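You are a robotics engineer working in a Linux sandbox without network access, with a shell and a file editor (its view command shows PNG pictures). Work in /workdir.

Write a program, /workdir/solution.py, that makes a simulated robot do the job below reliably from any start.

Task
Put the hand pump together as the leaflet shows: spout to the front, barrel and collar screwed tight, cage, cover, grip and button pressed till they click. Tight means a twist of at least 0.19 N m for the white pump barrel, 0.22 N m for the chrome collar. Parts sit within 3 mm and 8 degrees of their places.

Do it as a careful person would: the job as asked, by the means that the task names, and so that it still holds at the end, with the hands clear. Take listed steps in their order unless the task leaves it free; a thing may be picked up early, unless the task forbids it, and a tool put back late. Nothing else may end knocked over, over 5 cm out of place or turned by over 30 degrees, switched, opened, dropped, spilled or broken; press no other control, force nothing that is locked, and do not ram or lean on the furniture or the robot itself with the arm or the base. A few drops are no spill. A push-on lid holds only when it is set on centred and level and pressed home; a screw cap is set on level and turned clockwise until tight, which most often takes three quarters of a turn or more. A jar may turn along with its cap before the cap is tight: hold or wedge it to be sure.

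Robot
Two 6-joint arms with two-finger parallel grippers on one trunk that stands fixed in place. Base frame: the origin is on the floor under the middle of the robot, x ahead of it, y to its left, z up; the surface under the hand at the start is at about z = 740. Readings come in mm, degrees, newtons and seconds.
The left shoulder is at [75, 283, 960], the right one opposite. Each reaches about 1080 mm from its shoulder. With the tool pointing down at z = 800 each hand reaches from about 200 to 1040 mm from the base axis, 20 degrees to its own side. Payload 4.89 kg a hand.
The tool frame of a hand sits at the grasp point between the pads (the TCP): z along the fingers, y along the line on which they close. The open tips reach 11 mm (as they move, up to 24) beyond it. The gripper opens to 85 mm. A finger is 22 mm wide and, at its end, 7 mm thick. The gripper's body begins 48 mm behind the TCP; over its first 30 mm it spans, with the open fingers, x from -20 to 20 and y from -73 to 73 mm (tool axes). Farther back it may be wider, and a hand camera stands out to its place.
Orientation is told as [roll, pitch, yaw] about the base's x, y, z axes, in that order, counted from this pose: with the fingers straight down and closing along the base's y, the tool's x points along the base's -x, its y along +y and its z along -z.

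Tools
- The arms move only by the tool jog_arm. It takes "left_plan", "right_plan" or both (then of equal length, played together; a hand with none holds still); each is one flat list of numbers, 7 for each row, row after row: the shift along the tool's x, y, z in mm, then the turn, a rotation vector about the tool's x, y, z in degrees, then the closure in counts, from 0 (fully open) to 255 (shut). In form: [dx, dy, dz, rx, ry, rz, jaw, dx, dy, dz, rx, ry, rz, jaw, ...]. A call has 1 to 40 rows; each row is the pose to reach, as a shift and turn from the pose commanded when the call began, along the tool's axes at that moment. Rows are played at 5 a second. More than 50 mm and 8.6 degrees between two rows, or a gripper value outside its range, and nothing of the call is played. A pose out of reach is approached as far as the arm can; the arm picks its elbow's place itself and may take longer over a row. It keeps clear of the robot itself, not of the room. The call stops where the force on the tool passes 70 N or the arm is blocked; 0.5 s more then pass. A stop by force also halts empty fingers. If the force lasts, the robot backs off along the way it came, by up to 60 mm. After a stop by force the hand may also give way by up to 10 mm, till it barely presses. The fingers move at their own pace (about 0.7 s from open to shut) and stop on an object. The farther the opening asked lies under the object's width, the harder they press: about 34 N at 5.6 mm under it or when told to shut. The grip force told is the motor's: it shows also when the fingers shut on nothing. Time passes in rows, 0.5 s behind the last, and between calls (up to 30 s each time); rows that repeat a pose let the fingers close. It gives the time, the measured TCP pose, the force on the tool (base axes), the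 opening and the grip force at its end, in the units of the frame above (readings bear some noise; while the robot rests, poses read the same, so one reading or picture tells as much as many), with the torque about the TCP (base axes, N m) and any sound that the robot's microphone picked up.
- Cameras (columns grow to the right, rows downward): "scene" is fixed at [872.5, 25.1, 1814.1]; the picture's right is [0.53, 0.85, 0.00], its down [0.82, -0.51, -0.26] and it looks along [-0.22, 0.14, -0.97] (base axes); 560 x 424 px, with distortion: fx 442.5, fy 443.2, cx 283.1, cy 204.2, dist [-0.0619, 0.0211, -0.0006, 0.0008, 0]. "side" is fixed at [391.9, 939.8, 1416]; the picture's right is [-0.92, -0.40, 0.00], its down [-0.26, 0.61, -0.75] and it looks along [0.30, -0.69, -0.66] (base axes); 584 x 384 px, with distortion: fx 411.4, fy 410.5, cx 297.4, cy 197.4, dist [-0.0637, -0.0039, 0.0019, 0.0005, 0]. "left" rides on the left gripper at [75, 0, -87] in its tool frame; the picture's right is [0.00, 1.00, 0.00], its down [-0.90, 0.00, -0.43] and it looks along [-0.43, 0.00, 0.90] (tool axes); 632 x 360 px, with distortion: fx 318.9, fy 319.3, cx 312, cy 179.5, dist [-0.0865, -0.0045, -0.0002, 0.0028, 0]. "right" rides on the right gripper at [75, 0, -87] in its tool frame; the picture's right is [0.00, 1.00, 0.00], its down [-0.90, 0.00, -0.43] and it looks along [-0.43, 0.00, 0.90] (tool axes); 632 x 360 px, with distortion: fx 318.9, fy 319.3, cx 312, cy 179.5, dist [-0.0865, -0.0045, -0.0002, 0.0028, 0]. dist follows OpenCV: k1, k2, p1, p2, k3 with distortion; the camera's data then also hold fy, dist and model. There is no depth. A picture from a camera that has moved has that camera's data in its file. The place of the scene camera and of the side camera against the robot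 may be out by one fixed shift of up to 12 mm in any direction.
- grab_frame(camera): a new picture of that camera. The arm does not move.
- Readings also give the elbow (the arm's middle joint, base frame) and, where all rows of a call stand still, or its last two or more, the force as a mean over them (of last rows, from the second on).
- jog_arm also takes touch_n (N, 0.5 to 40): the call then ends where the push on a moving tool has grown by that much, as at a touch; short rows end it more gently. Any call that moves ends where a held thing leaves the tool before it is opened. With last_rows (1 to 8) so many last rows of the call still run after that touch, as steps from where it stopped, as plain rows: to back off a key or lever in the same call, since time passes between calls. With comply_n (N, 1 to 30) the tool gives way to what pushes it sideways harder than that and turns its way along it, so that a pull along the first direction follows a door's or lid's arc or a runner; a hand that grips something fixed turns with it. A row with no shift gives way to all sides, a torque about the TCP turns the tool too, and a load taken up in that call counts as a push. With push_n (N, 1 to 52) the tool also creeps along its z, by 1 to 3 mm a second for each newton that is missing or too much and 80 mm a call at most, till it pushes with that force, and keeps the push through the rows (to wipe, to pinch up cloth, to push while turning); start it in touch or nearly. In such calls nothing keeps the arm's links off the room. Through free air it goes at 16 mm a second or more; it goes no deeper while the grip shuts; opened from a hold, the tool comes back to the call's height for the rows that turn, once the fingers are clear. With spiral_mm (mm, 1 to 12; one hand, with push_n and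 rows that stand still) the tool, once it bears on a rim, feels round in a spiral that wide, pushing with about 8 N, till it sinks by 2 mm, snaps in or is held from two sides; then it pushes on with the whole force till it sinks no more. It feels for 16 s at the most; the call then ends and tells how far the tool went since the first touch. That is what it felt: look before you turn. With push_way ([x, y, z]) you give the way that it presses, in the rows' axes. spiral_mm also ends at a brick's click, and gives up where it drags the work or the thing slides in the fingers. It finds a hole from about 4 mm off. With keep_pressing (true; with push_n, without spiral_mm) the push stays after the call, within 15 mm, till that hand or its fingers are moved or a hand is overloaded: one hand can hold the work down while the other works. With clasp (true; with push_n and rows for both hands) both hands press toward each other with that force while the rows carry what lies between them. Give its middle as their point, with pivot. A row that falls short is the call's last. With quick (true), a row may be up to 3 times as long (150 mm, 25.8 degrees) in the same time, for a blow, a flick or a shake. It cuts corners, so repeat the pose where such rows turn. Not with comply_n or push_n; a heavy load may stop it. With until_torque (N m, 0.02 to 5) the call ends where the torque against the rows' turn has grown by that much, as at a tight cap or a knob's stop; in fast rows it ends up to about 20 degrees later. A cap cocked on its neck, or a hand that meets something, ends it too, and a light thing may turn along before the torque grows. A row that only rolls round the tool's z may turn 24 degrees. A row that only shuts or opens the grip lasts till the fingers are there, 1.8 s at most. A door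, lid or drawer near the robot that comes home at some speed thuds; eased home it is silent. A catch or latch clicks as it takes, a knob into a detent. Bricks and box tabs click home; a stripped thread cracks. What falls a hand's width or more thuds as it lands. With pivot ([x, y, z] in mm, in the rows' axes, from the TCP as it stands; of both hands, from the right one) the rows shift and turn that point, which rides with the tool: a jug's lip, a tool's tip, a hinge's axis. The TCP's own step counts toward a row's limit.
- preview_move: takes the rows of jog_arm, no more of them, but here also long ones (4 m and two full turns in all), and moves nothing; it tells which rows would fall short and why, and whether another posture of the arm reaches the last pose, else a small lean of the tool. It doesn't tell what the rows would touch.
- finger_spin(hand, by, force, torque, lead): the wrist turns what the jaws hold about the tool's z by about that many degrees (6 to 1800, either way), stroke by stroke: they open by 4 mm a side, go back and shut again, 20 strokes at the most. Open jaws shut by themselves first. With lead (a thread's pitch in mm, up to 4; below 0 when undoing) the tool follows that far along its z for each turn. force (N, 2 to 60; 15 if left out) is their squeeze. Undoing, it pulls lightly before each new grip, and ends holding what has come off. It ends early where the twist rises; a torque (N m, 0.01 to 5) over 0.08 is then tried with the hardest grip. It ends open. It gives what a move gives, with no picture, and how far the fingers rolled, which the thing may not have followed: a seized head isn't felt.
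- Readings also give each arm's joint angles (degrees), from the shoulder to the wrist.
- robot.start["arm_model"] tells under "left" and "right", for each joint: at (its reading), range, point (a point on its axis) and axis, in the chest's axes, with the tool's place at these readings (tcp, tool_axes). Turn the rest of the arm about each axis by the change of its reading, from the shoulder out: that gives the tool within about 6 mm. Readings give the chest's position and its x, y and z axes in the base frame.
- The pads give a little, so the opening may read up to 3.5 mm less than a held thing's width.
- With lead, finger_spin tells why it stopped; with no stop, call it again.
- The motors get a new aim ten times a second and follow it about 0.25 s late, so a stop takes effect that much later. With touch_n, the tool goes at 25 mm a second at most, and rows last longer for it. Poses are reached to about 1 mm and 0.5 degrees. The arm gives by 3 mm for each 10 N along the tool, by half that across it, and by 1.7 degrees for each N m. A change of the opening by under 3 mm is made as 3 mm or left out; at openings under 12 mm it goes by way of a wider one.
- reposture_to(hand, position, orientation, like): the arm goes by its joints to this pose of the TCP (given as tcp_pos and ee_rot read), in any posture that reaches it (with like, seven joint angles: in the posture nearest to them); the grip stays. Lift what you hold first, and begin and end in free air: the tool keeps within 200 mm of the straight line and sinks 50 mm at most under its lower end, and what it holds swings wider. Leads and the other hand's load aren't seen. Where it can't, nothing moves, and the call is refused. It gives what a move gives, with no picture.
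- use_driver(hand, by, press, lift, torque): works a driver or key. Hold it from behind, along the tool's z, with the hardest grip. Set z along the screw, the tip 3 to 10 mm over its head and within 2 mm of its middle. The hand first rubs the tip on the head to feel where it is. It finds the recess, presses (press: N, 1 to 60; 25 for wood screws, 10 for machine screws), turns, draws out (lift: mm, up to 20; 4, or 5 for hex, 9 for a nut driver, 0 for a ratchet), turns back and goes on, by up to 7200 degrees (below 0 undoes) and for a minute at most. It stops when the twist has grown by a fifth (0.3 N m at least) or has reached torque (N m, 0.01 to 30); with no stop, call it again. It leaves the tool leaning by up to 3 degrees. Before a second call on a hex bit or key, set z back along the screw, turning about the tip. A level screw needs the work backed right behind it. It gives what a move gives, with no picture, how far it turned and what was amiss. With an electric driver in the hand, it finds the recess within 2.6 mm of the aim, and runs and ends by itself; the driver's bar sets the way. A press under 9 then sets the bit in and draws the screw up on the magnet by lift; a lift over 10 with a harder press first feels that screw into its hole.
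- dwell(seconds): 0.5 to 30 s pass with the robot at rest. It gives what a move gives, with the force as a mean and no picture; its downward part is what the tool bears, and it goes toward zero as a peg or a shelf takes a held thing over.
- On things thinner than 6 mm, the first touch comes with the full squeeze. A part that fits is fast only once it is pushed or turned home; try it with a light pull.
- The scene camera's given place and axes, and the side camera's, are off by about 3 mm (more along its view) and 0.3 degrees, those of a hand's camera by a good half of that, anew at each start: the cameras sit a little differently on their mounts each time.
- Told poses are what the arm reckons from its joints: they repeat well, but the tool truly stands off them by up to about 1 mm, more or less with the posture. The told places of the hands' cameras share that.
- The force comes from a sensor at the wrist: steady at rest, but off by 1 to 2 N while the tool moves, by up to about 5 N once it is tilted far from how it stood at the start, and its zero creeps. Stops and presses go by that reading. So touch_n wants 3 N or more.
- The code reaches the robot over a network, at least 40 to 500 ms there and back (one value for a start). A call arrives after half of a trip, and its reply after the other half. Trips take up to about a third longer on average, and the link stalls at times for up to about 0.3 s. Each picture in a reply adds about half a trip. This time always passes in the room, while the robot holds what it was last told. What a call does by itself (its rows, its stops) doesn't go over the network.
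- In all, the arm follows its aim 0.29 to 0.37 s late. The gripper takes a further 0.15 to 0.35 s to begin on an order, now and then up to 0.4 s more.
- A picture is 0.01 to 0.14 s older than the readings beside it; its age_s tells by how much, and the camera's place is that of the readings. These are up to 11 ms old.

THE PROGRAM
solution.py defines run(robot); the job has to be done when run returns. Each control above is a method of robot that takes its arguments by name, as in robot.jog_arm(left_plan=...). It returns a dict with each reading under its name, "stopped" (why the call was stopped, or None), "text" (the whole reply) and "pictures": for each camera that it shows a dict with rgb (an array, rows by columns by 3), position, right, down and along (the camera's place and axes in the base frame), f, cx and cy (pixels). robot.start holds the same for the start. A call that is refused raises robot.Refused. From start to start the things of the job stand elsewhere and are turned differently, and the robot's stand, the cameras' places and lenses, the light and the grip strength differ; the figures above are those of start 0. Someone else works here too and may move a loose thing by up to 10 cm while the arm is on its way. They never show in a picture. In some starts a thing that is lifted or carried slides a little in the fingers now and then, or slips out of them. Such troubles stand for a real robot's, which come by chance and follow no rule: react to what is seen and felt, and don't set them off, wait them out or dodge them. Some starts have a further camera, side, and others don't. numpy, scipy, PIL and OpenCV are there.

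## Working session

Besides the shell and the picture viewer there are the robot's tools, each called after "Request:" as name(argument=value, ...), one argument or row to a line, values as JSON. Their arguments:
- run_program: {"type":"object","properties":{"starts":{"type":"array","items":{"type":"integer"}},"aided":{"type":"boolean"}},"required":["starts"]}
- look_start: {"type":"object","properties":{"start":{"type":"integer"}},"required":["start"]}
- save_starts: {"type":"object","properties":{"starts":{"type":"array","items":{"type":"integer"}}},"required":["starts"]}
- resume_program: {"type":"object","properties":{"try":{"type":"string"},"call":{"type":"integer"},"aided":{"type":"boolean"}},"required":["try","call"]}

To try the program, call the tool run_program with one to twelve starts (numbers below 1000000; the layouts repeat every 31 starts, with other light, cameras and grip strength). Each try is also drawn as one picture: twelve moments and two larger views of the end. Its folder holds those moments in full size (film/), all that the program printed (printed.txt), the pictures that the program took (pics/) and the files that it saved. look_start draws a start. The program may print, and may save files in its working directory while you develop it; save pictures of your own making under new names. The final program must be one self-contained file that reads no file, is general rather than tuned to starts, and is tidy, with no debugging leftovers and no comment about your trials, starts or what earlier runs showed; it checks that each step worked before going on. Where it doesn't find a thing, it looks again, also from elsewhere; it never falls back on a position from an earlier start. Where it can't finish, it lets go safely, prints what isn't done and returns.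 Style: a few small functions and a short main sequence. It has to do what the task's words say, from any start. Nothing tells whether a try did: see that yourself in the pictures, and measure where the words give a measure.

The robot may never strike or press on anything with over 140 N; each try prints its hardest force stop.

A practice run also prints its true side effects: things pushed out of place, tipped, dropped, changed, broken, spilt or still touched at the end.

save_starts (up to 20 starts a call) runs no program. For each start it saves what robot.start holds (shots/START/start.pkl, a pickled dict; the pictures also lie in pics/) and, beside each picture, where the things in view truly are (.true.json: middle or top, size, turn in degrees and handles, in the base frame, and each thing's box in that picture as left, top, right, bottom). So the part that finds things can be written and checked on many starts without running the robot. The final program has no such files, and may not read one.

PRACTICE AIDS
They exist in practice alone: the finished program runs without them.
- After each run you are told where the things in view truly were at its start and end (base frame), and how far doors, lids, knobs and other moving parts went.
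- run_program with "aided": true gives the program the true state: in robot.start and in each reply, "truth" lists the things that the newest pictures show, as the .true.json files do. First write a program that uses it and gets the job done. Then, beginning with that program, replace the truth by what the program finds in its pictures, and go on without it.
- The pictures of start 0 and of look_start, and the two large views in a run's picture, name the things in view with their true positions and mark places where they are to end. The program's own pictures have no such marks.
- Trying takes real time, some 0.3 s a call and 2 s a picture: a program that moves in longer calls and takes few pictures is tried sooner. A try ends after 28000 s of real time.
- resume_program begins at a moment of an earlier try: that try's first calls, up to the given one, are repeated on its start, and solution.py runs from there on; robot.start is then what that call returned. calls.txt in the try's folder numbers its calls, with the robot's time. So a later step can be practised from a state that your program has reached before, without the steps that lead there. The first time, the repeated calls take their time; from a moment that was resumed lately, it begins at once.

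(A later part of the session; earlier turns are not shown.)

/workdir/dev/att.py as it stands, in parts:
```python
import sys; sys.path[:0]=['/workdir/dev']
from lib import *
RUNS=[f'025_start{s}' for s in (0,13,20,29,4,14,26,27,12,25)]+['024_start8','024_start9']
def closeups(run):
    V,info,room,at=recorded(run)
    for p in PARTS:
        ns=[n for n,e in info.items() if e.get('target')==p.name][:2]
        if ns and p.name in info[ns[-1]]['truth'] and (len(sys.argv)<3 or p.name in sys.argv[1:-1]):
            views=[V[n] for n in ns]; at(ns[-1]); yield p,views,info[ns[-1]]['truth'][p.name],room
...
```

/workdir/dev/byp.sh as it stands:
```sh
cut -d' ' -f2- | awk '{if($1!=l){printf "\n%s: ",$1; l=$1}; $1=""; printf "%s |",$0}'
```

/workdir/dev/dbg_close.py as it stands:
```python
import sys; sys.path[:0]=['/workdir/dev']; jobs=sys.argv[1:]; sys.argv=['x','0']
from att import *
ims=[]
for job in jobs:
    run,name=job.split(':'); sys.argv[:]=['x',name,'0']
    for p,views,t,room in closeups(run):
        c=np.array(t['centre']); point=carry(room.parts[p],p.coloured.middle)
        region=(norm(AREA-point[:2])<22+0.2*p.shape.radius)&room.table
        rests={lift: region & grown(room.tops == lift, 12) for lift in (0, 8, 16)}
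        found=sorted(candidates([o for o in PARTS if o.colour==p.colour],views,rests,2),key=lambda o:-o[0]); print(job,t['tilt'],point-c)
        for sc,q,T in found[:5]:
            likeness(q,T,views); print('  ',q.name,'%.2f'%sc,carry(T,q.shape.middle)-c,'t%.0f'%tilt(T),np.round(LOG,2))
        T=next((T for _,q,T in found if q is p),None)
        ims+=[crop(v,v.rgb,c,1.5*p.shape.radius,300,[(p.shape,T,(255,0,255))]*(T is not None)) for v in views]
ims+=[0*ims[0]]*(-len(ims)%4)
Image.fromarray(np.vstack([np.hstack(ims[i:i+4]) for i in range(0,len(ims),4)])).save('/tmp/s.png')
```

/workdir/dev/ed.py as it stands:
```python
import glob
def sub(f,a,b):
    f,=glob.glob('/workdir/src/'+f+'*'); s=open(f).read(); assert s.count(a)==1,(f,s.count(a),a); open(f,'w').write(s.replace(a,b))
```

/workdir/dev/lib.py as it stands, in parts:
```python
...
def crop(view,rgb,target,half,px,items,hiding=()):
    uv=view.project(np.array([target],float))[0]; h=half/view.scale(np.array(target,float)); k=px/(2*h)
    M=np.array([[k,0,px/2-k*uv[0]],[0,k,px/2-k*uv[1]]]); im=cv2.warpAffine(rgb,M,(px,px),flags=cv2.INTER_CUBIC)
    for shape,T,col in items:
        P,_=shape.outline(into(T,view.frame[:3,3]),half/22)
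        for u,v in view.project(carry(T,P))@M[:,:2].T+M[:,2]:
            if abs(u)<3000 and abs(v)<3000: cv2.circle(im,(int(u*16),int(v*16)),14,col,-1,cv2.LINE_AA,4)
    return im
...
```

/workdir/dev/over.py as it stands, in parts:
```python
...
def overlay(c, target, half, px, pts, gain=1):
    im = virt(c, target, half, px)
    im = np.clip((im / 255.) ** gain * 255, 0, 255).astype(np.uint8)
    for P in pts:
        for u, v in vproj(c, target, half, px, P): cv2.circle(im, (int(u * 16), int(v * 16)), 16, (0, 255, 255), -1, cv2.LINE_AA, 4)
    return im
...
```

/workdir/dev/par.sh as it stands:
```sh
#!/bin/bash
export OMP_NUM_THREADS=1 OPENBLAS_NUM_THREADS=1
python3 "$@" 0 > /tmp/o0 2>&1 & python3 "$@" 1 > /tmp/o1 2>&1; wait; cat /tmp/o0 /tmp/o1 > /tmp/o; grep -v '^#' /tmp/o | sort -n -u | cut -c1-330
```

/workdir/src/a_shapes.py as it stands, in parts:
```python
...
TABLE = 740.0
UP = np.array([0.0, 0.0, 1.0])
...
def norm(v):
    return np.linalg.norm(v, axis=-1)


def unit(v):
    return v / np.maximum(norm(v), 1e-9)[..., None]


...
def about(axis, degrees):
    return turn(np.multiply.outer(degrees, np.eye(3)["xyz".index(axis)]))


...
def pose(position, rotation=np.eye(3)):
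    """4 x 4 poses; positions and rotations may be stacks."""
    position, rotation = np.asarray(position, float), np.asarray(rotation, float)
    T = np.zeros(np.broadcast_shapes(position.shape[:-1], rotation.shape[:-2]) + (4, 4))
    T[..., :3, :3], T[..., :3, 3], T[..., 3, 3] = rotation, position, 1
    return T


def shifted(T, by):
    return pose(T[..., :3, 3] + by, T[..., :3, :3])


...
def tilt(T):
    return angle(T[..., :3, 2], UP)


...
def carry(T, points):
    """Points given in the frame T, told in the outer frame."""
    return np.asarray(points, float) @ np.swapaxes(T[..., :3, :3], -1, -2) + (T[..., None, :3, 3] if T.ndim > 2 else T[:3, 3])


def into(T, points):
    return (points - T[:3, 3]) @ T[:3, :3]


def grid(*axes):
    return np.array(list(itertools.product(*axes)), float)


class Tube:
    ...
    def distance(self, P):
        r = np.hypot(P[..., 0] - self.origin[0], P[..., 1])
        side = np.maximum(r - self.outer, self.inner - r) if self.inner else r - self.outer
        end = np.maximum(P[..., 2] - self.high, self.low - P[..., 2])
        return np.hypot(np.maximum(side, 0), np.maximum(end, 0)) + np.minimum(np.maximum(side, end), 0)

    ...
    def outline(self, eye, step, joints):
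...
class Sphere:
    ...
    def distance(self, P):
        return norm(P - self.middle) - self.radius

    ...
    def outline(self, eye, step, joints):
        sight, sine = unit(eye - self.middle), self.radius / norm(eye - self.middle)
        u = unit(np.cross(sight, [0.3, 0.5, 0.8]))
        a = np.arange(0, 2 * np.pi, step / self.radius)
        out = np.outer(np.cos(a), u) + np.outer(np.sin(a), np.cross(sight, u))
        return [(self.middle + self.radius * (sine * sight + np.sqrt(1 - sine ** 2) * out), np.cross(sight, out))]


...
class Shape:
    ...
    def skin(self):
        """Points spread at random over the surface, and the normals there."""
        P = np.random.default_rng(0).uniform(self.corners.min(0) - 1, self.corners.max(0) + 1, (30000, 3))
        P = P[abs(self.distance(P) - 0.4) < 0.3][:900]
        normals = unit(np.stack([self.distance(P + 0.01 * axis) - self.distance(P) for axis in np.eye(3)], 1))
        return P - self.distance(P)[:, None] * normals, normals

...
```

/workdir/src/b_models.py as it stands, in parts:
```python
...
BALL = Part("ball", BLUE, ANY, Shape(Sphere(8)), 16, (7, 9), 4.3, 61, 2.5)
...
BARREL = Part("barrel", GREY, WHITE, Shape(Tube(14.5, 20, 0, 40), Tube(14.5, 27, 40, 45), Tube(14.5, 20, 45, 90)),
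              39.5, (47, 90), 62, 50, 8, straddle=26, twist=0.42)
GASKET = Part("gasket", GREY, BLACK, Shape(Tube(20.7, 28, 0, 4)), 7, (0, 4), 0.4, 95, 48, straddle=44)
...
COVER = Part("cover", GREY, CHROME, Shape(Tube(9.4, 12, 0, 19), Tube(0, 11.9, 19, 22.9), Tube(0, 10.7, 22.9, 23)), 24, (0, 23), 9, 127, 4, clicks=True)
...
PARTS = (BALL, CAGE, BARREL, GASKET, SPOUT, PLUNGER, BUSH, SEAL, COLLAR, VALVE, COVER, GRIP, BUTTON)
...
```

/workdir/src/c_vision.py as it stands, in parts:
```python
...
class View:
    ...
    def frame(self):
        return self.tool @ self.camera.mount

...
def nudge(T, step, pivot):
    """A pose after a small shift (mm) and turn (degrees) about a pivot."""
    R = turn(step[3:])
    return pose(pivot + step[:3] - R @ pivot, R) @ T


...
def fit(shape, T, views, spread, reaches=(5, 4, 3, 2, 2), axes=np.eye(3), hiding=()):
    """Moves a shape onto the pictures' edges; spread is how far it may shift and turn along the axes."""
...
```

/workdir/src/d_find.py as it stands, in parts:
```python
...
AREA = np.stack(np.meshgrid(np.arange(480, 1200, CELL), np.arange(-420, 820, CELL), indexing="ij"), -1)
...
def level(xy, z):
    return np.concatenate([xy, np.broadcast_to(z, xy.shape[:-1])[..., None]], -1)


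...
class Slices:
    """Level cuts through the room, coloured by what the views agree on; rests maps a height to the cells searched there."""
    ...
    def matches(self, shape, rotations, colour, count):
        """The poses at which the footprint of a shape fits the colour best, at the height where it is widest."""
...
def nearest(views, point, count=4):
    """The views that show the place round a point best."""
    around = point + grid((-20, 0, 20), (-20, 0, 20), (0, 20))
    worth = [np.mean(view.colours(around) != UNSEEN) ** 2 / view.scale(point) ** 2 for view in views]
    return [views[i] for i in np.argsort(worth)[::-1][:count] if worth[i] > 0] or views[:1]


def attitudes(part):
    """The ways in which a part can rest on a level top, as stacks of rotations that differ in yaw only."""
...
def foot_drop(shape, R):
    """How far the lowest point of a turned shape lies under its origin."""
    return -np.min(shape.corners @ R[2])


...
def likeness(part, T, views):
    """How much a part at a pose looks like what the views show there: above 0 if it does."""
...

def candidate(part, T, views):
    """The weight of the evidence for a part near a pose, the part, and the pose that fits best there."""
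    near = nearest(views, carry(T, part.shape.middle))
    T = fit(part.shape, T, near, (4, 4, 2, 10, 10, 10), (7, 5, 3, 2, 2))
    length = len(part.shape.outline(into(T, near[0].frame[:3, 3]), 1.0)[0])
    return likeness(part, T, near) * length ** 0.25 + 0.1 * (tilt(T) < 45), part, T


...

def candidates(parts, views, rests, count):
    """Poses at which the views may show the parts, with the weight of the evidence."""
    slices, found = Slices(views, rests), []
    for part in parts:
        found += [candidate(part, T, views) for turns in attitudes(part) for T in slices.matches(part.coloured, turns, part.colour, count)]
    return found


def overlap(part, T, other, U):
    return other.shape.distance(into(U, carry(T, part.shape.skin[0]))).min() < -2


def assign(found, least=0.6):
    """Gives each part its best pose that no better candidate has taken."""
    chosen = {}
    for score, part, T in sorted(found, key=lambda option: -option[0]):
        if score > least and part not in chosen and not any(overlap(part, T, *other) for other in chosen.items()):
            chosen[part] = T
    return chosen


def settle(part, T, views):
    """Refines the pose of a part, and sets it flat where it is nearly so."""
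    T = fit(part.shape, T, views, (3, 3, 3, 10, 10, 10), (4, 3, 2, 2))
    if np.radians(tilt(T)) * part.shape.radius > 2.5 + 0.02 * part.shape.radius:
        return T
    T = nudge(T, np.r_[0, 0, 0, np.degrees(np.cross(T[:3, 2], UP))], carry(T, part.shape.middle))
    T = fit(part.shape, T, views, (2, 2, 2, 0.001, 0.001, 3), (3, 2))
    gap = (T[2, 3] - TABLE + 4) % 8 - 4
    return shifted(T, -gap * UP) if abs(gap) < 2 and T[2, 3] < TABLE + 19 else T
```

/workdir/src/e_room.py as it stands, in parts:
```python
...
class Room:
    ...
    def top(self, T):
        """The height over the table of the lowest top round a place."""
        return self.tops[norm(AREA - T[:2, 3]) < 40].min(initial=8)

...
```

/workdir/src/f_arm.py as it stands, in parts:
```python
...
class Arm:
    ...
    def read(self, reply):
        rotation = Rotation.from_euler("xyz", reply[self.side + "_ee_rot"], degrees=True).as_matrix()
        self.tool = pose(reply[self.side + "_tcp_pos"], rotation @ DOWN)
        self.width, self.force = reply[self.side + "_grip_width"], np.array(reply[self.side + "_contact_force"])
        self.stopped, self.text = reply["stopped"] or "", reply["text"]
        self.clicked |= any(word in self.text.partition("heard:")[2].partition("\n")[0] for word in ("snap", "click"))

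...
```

Request:
run_program(
  starts=[29,54,59,31,40,45,39,44,48,51],
  aided=true,
)

```text
start 29: the program ran to its end; ended at 357 s after 131 calls; force stops 0; side effects: none; picture: runs/026_start29/film.png
truly, at the start (base frame, mm): blue valve ball middle [673.0, 143.0, 748.0], turned -21.0 degrees; black gasket middle [973.0, -175.0, 747.0], turned 102.0 degrees; chrome spout middle [760.0, 413.0, 758.0], turned -95.0 degrees; green outlet valve middle [964.0, 19.0, 757.0], turned -122.0 degrees; orange plunger middle [940.0, -70.0, 797.0], turned -72.0 degrees; grey guide bush middle [909.0, 109.0, 748.0], turned -159.0 degrees; red rod seal middle [733.0, -217.0, 747.0], turned 71.0 degrees; yellow ball cage middle [706.0, -81.0, 759.0], turned -93.0 degrees; white pump barrel middle [780.0, 249.0, 767.0], turned 140.0 degrees; chrome valve cover middle [780.0, -141.0, 759.0], turned -156.0 degrees; chrome collar middle [862.0, -31.0, 765.0], turned -108.0 degrees; black ribbed grip middle [654.0, 311.0, 750.0], turned 109.0 degrees; grey grip button middle [867.0, -97.0, 761.0], turned -151.0 degrees; small draining board middle [810.0, -87.0, 750.0], turned -93.0 degrees
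truly, at the end (base frame, mm): blue valve ball middle [673.0, 143.0, 748.0], turned -21.0 degrees; black gasket middle [973.0, -175.0, 747.0], turned 102.0 degrees; chrome spout middle [760.0, 413.0, 758.0], turned -95.0 degrees; green outlet valve middle [964.0, 19.0, 757.0], turned -122.0 degrees; orange plunger middle [940.0, -70.0, 797.0], turned -72.0 degrees; grey guide bush middle [909.0, 109.0, 748.0], turned -159.0 degrees; red rod seal middle [733.0, -217.0, 747.0], turned 71.0 degrees; yellow ball cage middle [706.0, -81.0, 759.0], turned -93.0 degrees; white pump barrel middle [780.0, 249.0, 767.0], turned 140.0 degrees; chrome valve cover middle [780.0, -141.0, 759.0], turned -156.0 degrees; chrome collar middle [862.0, -31.0, 765.0], turned -108.0 degrees; black ribbed grip middle [654.0, 311.0, 750.0], turned 109.0 degrees; grey grip button middle [867.0, -97.0, 761.0], turned -151.0 degrees; small draining board middle [810.0, -87.0, 750.0], turned -93.0 degrees; stove leaflet middle [833.0, -10.0, 493.0], turned -90.0 degrees

start 54: the program ran to its end; ended at 302 s after 130 calls; force stops 0; side effects: none; picture: runs/026_start54/film.png
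truly, at the start (base frame, mm): blue valve ball middle [604.0, 410.0, 748.0], turned 90.0 degrees; black gasket middle [935.0, -2.0, 742.0], turned 82.0 degrees; chrome spout middle [689.0, 607.0, 758.0], turned -94.0 degrees; green outlet valve middle [781.0, -44.0, 757.0], turned -126.0 degrees; orange plunger middle [856.0, 268.0, 789.0], turned 107.0 degrees; grey guide bush middle [942.0, 175.0, 748.0], turned -77.0 degrees; red rod seal middle [631.0, -84.0, 750.0], turned -95.0 degrees; yellow ball cage middle [613.0, 38.0, 759.0], turned -90.0 degrees; white pump barrel middle [717.0, 468.0, 785.0], turned -87.0 degrees; chrome valve cover middle [696.0, -65.0, 759.0], turned -133.0 degrees; chrome collar middle [748.0, 113.0, 765.0], turned -90.0 degrees; black ribbed grip middle [605.0, 489.0, 750.0], turned -75.0 degrees; grey grip button middle [731.0, 26.0, 761.0], turned 38.0 degrees; small draining board middle [718.0, 38.0, 750.0], turned -90.0 degrees
truly, at the end (base frame, mm): blue valve ball middle [604.0, 410.0, 748.0], turned 90.0 degrees; black gasket middle [935.0, -2.0, 742.0], turned 82.0 degrees; chrome spout middle [689.0, 607.0, 758.0], turned -94.0 degrees; green outlet valve middle [781.0, -44.0, 757.0], turned -126.0 degrees; orange plunger middle [856.0, 268.0, 789.0], turned 107.0 degrees; grey guide bush middle [942.0, 175.0, 748.0], turned -77.0 degrees; red rod seal middle [631.0, -84.0, 750.0], turned -95.0 degrees; yellow ball cage middle [613.0, 38.0, 759.0], turned -90.0 degrees; white pump barrel middle [754.0, 512.0, 785.0], turned -87.0 degrees; chrome valve cover middle [696.0, -65.0, 759.0], turned -133.0 degrees; chrome collar middle [748.0, 113.0, 765.0], turned -90.0 degrees; black ribbed grip middle [605.0,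 489.0, 750.0], turned -75.0 degrees; grey grip button middle [731.0, 26.0, 761.0], turned 38.0 degrees; small draining board middle [718.0, 38.0, 750.0], turned -90.0 degrees

start 59: the program ran to its end; ended at 296 s after 129 calls; force stops 0; side effects: none; picture: runs/026_start59/film.png
truly, at the start (base frame, mm): blue valve ball middle [609.0, 4.0, 748.0], turned 84.0 degrees; black gasket middle [713.0, 324.0, 742.0], turned -108.0 degrees; chrome spout middle [718.0, 599.0, 758.0], turned -106.0 degrees; green outlet valve middle [816.0, -27.0, 757.0], turned -141.0 degrees; orange plunger middle [982.0, 57.0, 789.0], turned 24.0 degrees; grey guide bush middle [734.0, -89.0, 753.0], turned -66.0 degrees; red rod seal middle [892.0, 242.0, 742.0], turned -158.0 degrees; yellow ball cage middle [689.0, 45.0, 759.0], turned -90.0 degrees; white pump barrel middle [746.0, 426.0, 785.0], turned -99.0 degrees; chrome valve cover middle [768.0, -15.0, 759.0], turned 95.0 degrees; chrome collar middle [824.0, 120.0, 765.0], turned -90.0 degrees; black ribbed grip middle [654.0, 499.0, 750.0], turned 129.0 degrees; grey grip button middle [829.0, 40.0, 763.0], turned -90.0 degrees; small draining board middle [794.0, 45.0, 750.0], turned -90.0 degrees
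truly, at the end (base frame, mm): blue valve ball middle [609.0, 4.0, 748.0], turned 84.0 degrees; black gasket middle [713.0, 324.0, 742.0], turned -108.0 degrees; chrome spout middle [718.0, 599.0, 758.0], turned -106.0 degrees; green outlet valve middle [816.0, -27.0, 757.0], turned -141.0 degrees; orange plunger middle [982.0, 57.0, 789.0], turned 24.0 degrees; grey guide bush middle [734.0, -89.0, 753.0], turned -66.0 degrees; red rod seal middle [892.0, 242.0, 742.0], turned -158.0 degrees; yellow ball cage middle [689.0, 45.0, 759.0], turned -90.0 degrees; white pump barrel middle [746.0, 426.0, 785.0], turned -99.0 degrees; chrome valve cover middle [768.0, -15.0, 759.0], turned 95.0 degrees; chrome collar middle [786.0, 88.0, 765.0], turned -90.0 degrees; black ribbed grip middle [654.0, 499.0, 750.0], turned 129.0 degrees; grey grip button middle [829.0, 40.0, 763.0], turned -90.0 degrees; small draining board middle [794.0, 45.0, 750.0], turned -90.0 degrees

start 31: the program ran to its end; ended at 358 s after 128 calls; force stops 0; side effects: none; picture: runs/026_start31/film.png
truly, at the start (base frame, mm): blue valve ball middle [738.0, 129.0, 748.0], turned 131.0 degrees; black gasket middle [678.0, 129.0, 748.0], turned -75.0 degrees; chrome spout middle [685.0, 623.0, 758.0], turned 79.0 degrees; green outlet valve middle [925.0, 129.0, 749.0], turned 128.0 degrees; orange plunger middle [578.0, 36.0, 789.0], turned -95.0 degrees; grey guide bush middle [766.0, -77.0, 756.0], turned -173.0 degrees; red rod seal middle [881.0, 105.0, 750.0], turned 71.0 degrees; yellow ball cage middle [626.0, 3.0, 759.0], turned 95.0 degrees; white pump barrel middle [647.0, 361.0, 767.0], turned -32.0 degrees; chrome valve cover middle [691.0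, -155.0, 752.0], turned -5.0 degrees; chrome collar middle [774.0, 70.0, 765.0], turned -90.0 degrees; black ribbed grip middle [712.0, 475.0, 750.0], turned 137.0 degrees; grey grip button middle [779.0, -10.0, 763.0], turned -90.0 degrees; hand pump leaflet middle [893.0, 464.0, 873.0], turned -89.0 degrees; small draining board middle [744.0, -5.0, 750.0], turned -90.0 degrees
truly, at the end (base frame, mm): blue valve ball middle [738.0, 129.0, 748.0], turned 131.0 degrees; black gasket middle [678.0, 129.0, 748.0], turned -75.0 degrees; chrome spout middle [685.0, 623.0, 758.0], turned 79.0 degrees; green outlet valve middle [925.0, 129.0, 749.0], turned 128.0 degrees; orange plunger middle [578.0, 36.0, 789.0], turned -95.0 degrees; grey guide bush middle [766.0, -77.0, 756.0], turned -173.0 degrees; red rod seal middle [881.0, 105.0, 750.0], turned 71.0 degrees; yellow ball cage middle [626.0, 3.0, 759.0], turned 95.0 degrees; white pump barrel middle [647.0, 361.0, 767.0], turned -32.0 degrees; chrome valve cover middle [691.0, -155.0, 752.0], turned -5.0 degrees; chrome collar middle [761.0, 43.0, 765.0], turned -92.0 degrees; black ribbed grip middle [712.0, 475.0, 750.0], turned 137.0 degrees; grey grip button middle [779.0, -10.0, 763.0], turned -90.0 degrees; small draining board middle [744.0, -5.0, 750.0], turned -90.0 degrees

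start 40: the program ran to its end; ended at 319 s after 129 calls; force stops 0; side effects: none; picture: runs/026_start40/film.png
truly, at the start (base frame, mm): blue valve ball middle [621.0, 207.0, 748.0], turned -108.0 degrees; black gasket middle [986.0, -139.0, 742.0], turned 33.0 degrees; chrome spout middle [729.0, 502.0, 758.0], turned -86.0 degrees; green outlet valve middle [701.0, -204.0, 749.0], turned -90.0 degrees; orange plunger middle [721.0, 151.0, 750.0], turned 22.0 degrees; grey guide bush middle [627.0, -53.0, 748.0], turned 20.0 degrees; red rod seal middle [836.0, -98.0, 750.0], turned 90.0 degrees; yellow ball cage middle [718.0, -28.0, 759.0], turned 7.0 degrees; white pump barrel middle [697.0, 236.0, 785.0], turned -115.0 degrees; chrome valve cover middle [755.0, -197.0, 752.0], turned 175.0 degrees; chrome collar middle [833.0, 26.0, 765.0], turned -91.0 degrees; black ribbed grip middle [756.0, 374.0, 750.0], turned -102.0 degrees; grey grip button middle [822.0, -48.0, 763.0], turned -31.0 degrees; small draining board middle [801.0, -48.0, 750.0], turned -91.0 degrees
truly, at the end (base frame, mm): blue valve ball middle [621.0, 207.0, 748.0], turned -108.0 degrees; black gasket middle [986.0, -139.0, 742.0], turned 33.0 degrees; chrome spout middle [729.0, 502.0, 758.0], turned -86.0 degrees; green outlet valve middle [701.0, -204.0, 749.0], turned -90.0 degrees; orange plunger middle [721.0, 151.0, 750.0], turned 22.0 degrees; grey guide bush middle [627.0, -53.0, 748.0], turned 20.0 degrees; red rod seal middle [836.0, -98.0, 750.0], turned 90.0 degrees; yellow ball cage middle [718.0, -28.0, 759.0], turned 7.0 degrees; white pump barrel middle [653.0, 325.0, 785.0], turned -113.0 degrees; chrome valve cover middle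 [755.0, -197.0, 752.0], turned 175.0 degrees; chrome collar middle [833.0, 26.0, 765.0], turned -91.0 degrees; black ribbed grip middle [756.0, 374.0, 750.0], turned -102.0 degrees; grey grip button middle [822.0, -48.0, 763.0], turned -31.0 degrees; small draining board middle [801.0, -48.0, 750.0], turned -91.0 degrees

start 45: the program ran to its end; ended at 307 s after 131 calls; force stops 0; side effects: none; picture: runs/026_start45/film.png
truly, at the start (base frame, mm): blue valve ball middle [713.0, 216.0, 748.0], turned 96.0 degrees; black gasket middle [868.0, -74.0, 750.0], turned 15.0 degrees; chrome spout middle [790.0, 589.0, 758.0], turned 85.0 degrees; green outlet valve middle [673.0, 131.0, 749.0], turned 54.0 degrees; orange plunger middle [1046.0, 129.0, 789.0], turned -133.0 degrees; grey guide bush middle [934.0, 20.0, 756.0], turned 16.0 degrees; red rod seal middle [1007.0, 262.0, 742.0], turned -40.0 degrees; yellow ball cage middle [739.0, 45.0, 759.0], turned -90.0 degrees; white pump barrel middle [813.0, 481.0, 767.0], turned -146.0 degrees; chrome valve cover middle [801.0, -93.0, 755.0], turned 94.0 degrees; chrome collar middle [874.0, 120.0, 765.0], turned -90.0 degrees; black ribbed grip middle [713.0, 450.0, 750.0], turned -105.0 degrees; grey grip button middle [879.0, 40.0, 763.0], turned -90.0 degrees; hand pump leaflet middle [988.0, 520.0, 873.0], turned -90.0 degrees
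truly, at the end (base frame, mm): blue valve ball middle [713.0, 216.0, 748.0], turned 96.0 degrees; black gasket middle [868.0, -74.0, 750.0], turned 15.0 degrees; chrome spout middle [790.0, 589.0, 758.0], turned 85.0 degrees; green outlet valve middle [673.0, 131.0, 749.0], turned 54.0 degrees; orange plunger middle [1046.0, 129.0, 789.0], turned -133.0 degrees; grey guide bush middle [934.0, 20.0, 756.0], turned 16.0 degrees; red rod seal middle [1007.0, 262.0, 742.0], turned -40.0 degrees; yellow ball cage middle [739.0, 45.0, 759.0], turned -90.0 degrees; white pump barrel middle [813.0, 481.0, 767.0], turned -146.0 degrees; chrome valve cover middle [801.0, -93.0, 755.0], turned 94.0 degrees; chrome collar middle [874.0, 120.0, 765.0], turned -90.0 degrees; black ribbed grip middle [713.0, 450.0, 750.0], turned -105.0 degrees; grey grip button middle [879.0, 40.0, 763.0], turned -90.0 degrees; small draining board middle [844.0, 45.0, 750.0], turned -90.0 degrees; stove leaflet middle [883.0, 140.0, 493.0], turned -90.0 degrees

start 39: the program ran to its end; ended at 308 s after 127 calls; force stops 0; side effects: none; picture: runs/026_start39/film.png
truly, at the start (base frame, mm): blue valve ball middle [562.0, 364.0, 748.0], turned 91.0 degrees; black gasket middle [603.0, 150.0, 742.0], turned -16.0 degrees; chrome spout middle [723.0, 587.0, 758.0], turned -176.0 degrees; green outlet valve middle [920.0, 67.0, 749.0], turned -168.0 degrees; orange plunger middle [578.0, 67.0, 789.0], turned 22.0 degrees; grey guide bush middle [880.0, 187.0, 748.0], turned -36.0 degrees; red rod seal middle [934.0, 20.0, 742.0], turned -71.0 degrees; yellow ball cage middle [639.0, -5.0, 759.0], turned -90.0 degrees; white pump barrel middle [702.0, 359.0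, 767.0], turned -151.0 degrees; chrome valve cover middle [713.0, -156.0, 751.0], turned -166.0 degrees; chrome collar middle [774.0, 70.0, 765.0], turned -90.0 degrees; black ribbed grip middle [671.0, 445.0, 750.0], turned -86.0 degrees; grey grip button middle [779.0, -10.0, 763.0], turned -90.0 degrees; small draining board middle [744.0, -5.0, 750.0], turned -90.0 degrees
truly, at the end (base frame, mm): blue valve ball middle [562.0, 364.0, 748.0], turned 91.0 degrees; black gasket middle [603.0, 150.0, 742.0], turned -16.0 degrees; chrome spout middle [723.0, 587.0, 758.0], turned -176.0 degrees; green outlet valve middle [920.0, 67.0, 749.0], turned -168.0 degrees; orange plunger middle [578.0, 67.0, 789.0], turned 22.0 degrees; grey guide bush middle [880.0, 187.0, 748.0], turned -36.0 degrees; red rod seal middle [934.0, 20.0, 742.0], turned -71.0 degrees; yellow ball cage middle [639.0, -5.0, 759.0], turned -90.0 degrees; white pump barrel middle [702.0, 359.0, 767.0], turned -151.0 degrees; chrome valve cover middle [713.0, -156.0, 751.0], turned -166.0 degrees; chrome collar middle [774.0, 70.0, 765.0], turned -90.0 degrees; black ribbed grip middle [671.0, 445.0, 750.0], turned -86.0 degrees; grey grip button middle [779.0, -10.0, 763.0], turned -90.0 degrees; small draining board middle [744.0, -5.0, 750.0], turned -90.0 degrees

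start 44: the program ran to its end; ended at 316 s after 133 calls; force stops 0; side effects: none; picture: runs/026_start44/film.png
truly, at the start (base frame, mm): blue valve ball middle [606.0, 240.0, 748.0], turned 56.0 degrees; black gasket middle [962.0, -133.0, 742.0], turned 116.0 degrees; chrome spout middle [715.0, 514.0, 758.0], turned -48.0 degrees; green outlet valve middle [1007.0, 36.0, 749.0], turned 173.0 degrees; orange plunger middle [956.0, 161.0, 789.0], turned 160.0 degrees; grey guide bush middle [832.0, -141.0, 756.0], turned -36.0 degrees; red rod seal middle [624.0, 157.0, 742.0], turned 145.0 degrees; yellow ball cage middle [672.0, -34.0, 759.0], turned -88.0 degrees; white pump barrel middle [706.0, 272.0, 785.0], turned -67.0 degrees; chrome valve cover middle [738.0, -181.0, 752.0], turned -178.0 degrees; chrome collar middle [803.0, 47.0, 765.0], turned -88.0 degrees; black ribbed grip middle [719.0, 360.0, 750.0], turned -146.0 degrees; grey grip button middle [812.0, -33.0, 763.0], turned -88.0 degrees
truly, at the end (base frame, mm): blue valve ball middle [606.0, 240.0, 748.0], turned 56.0 degrees; black gasket middle [962.0, -133.0, 742.0], turned 116.0 degrees; chrome spout middle [715.0, 514.0, 758.0], turned -48.0 degrees; green outlet valve middle [1007.0, 36.0, 749.0], turned 173.0 degrees; orange plunger middle [956.0, 161.0, 789.0], turned 160.0 degrees; grey guide bush middle [832.0, -141.0, 756.0], turned -36.0 degrees; red rod seal middle [624.0, 157.0, 742.0], turned 145.0 degrees; yellow ball cage middle [672.0, -34.0, 759.0], turned -88.0 degrees; white pump barrel middle [706.0, 272.0, 785.0], turned -67.0 degrees; chrome valve cover middle [738.0, -181.0, 752.0], turned -178.0 degrees; chrome collar middle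 [803.0, 47.0, 765.0], turned -88.0 degrees; black ribbed grip middle [719.0, 360.0, 750.0], turned -146.0 degrees; grey grip button middle [812.0, -33.0, 763.0], turned -88.0 degrees; small draining board middle [777.0, -29.0, 750.0], turned -88.0 degrees

start 48: the program ran to its end; ended at 326 s after 131 calls; force stops 0; side effects: none; picture: runs/026_start48/film.png
truly, at the start (base frame, mm): blue valve ball middle [678.0, -111.0, 756.0], turned -20.0 degrees; black gasket middle [628.0, 111.0, 742.0], turned -164.0 degrees; chrome spout middle [670.0, 552.0, 758.0], turned 14.0 degrees; green outlet valve middle [962.0, -87.0, 757.0], turned 62.0 degrees; orange plunger middle [593.0, 15.0, 789.0], turned 171.0 degrees; grey guide bush middle [773.0, -197.0, 748.0], turned -131.0 degrees; red rod seal middle [908.0, -163.0, 747.0], turned -115.0 degrees; yellow ball cage middle [711.0, -9.0, 759.0], turned -142.0 degrees; white pump barrel middle [652.0, 292.0, 767.0], turned -171.0 degrees; chrome valve cover middle [787.0, -103.0, 759.0], turned -92.0 degrees; chrome collar middle [857.0, 50.0, 765.0], turned -92.0 degrees; black ribbed grip middle [668.0, 385.0, 750.0], turned -129.0 degrees; grey grip button middle [859.0, -30.0, 763.0], turned -92.0 degrees
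truly, at the end (base frame, mm): blue valve ball middle [678.0, -111.0, 756.0], turned -20.0 degrees; black gasket middle [628.0, 111.0, 742.0], turned -164.0 degrees; chrome spout middle [670.0, 552.0, 758.0], turned 14.0 degrees; green outlet valve middle [962.0, -87.0, 757.0], turned 62.0 degrees; orange plunger middle [593.0, 15.0, 789.0], turned 171.0 degrees; grey guide bush middle [773.0, -197.0, 748.0], turned -131.0 degrees; red rod seal middle [908.0, -163.0, 747.0], turned -115.0 degrees; yellow ball cage middle [711.0, -9.0, 759.0], turned -142.0 degrees; white pump barrel middle [652.0, 292.0, 767.0], turned -171.0 degrees; chrome valve cover middle [787.0, -103.0, 759.0], turned -92.0 degrees; chrome collar middle [857.0, 50.0, 765.0], turned -92.0 degrees; black ribbed grip middle [668.0, 385.0, 750.0], turned -129.0 degrees; grey grip button middle [859.0, -30.0, 763.0], turned -92.0 degrees; small draining board middle [824.0, -24.0, 750.0], turned -92.0 degrees; stove leaflet middle [783.0, 40.0, 493.0], turned -90.0 degrees; hand pump leaflet middle [888.0, 420.0, 873.0], turned -90.0 degrees

start 51: the program ran to its end; ended at 299 s after 127 calls; force stops 0; side effects: none; picture: runs/026_start51/film.png
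truly, at the start (base frame, mm): blue valve ball middle [565.0, 11.0, 748.0], turned -116.0 degrees; black gasket middle [840.0, 252.0, 742.0], turned 166.0 degrees; chrome spout middle [667.0, 640.0, 758.0], turned -102.0 degrees; green outlet valve middle [578.0, 73.0, 749.0], turned -64.0 degrees; orange plunger middle [657.0, -105.0, 789.0], turned 170.0 degrees; grey guide bush middle [901.0, 49.0, 753.0], turned -19.0 degrees; red rod seal middle [665.0, 214.0, 742.0], turned 25.0 degrees; yellow ball cage middle [639.0, 45.0, 759.0], turned -90.0 degrees; white pump barrel middle [677.0, 429.0, 785.0], turned -81.0 degrees; chrome valve cover middle [730.0, -101.0, 752.0], turned 1.0 degrees; chrome collar middle [774.0, 120.0, 765.0], turned -90.0 degrees; black ribbed grip middle [633.0, 520.0, 750.0], turned 76.0 degrees; grey grip button middle [779.0, 40.0, 763.0], turned -90.0 degrees; small draining board middle [744.0, 45.0, 750.0], turned -90.0 degrees
truly, at the end (base frame, mm): blue valve ball middle [565.0, 11.0, 748.0], turned -116.0 degrees; black gasket middle [840.0, 252.0, 742.0], turned 166.0 degrees; chrome spout middle [667.0, 640.0, 758.0], turned -102.0 degrees; green outlet valve middle [578.0, 73.0, 749.0], turned -64.0 degrees; orange plunger middle [657.0, -105.0, 789.0], turned 170.0 degrees; grey guide bush middle [901.0, 49.0, 753.0], turned -19.0 degrees; red rod seal middle [665.0, 214.0, 742.0], turned 25.0 degrees; yellow ball cage middle [639.0, 45.0, 759.0], turned -90.0 degrees; white pump barrel middle [677.0, 429.0, 785.0], turned -81.0 degrees; chrome valve cover middle [730.0, -101.0, 752.0], turned 1.0 degrees; chrome collar middle [774.0, 120.0, 765.0], turned -90.0 degrees; black ribbed grip middle [633.0, 520.0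, 750.0], turned 76.0 degrees; grey grip button middle [779.0, 40.0, 763.0], turned -90.0 degrees; small draining board middle [744.0, 45.0, 750.0], turned -90.0 degrees; stove leaflet middle [783.0, 140.0, 493.0], turned -90.0 degrees
```

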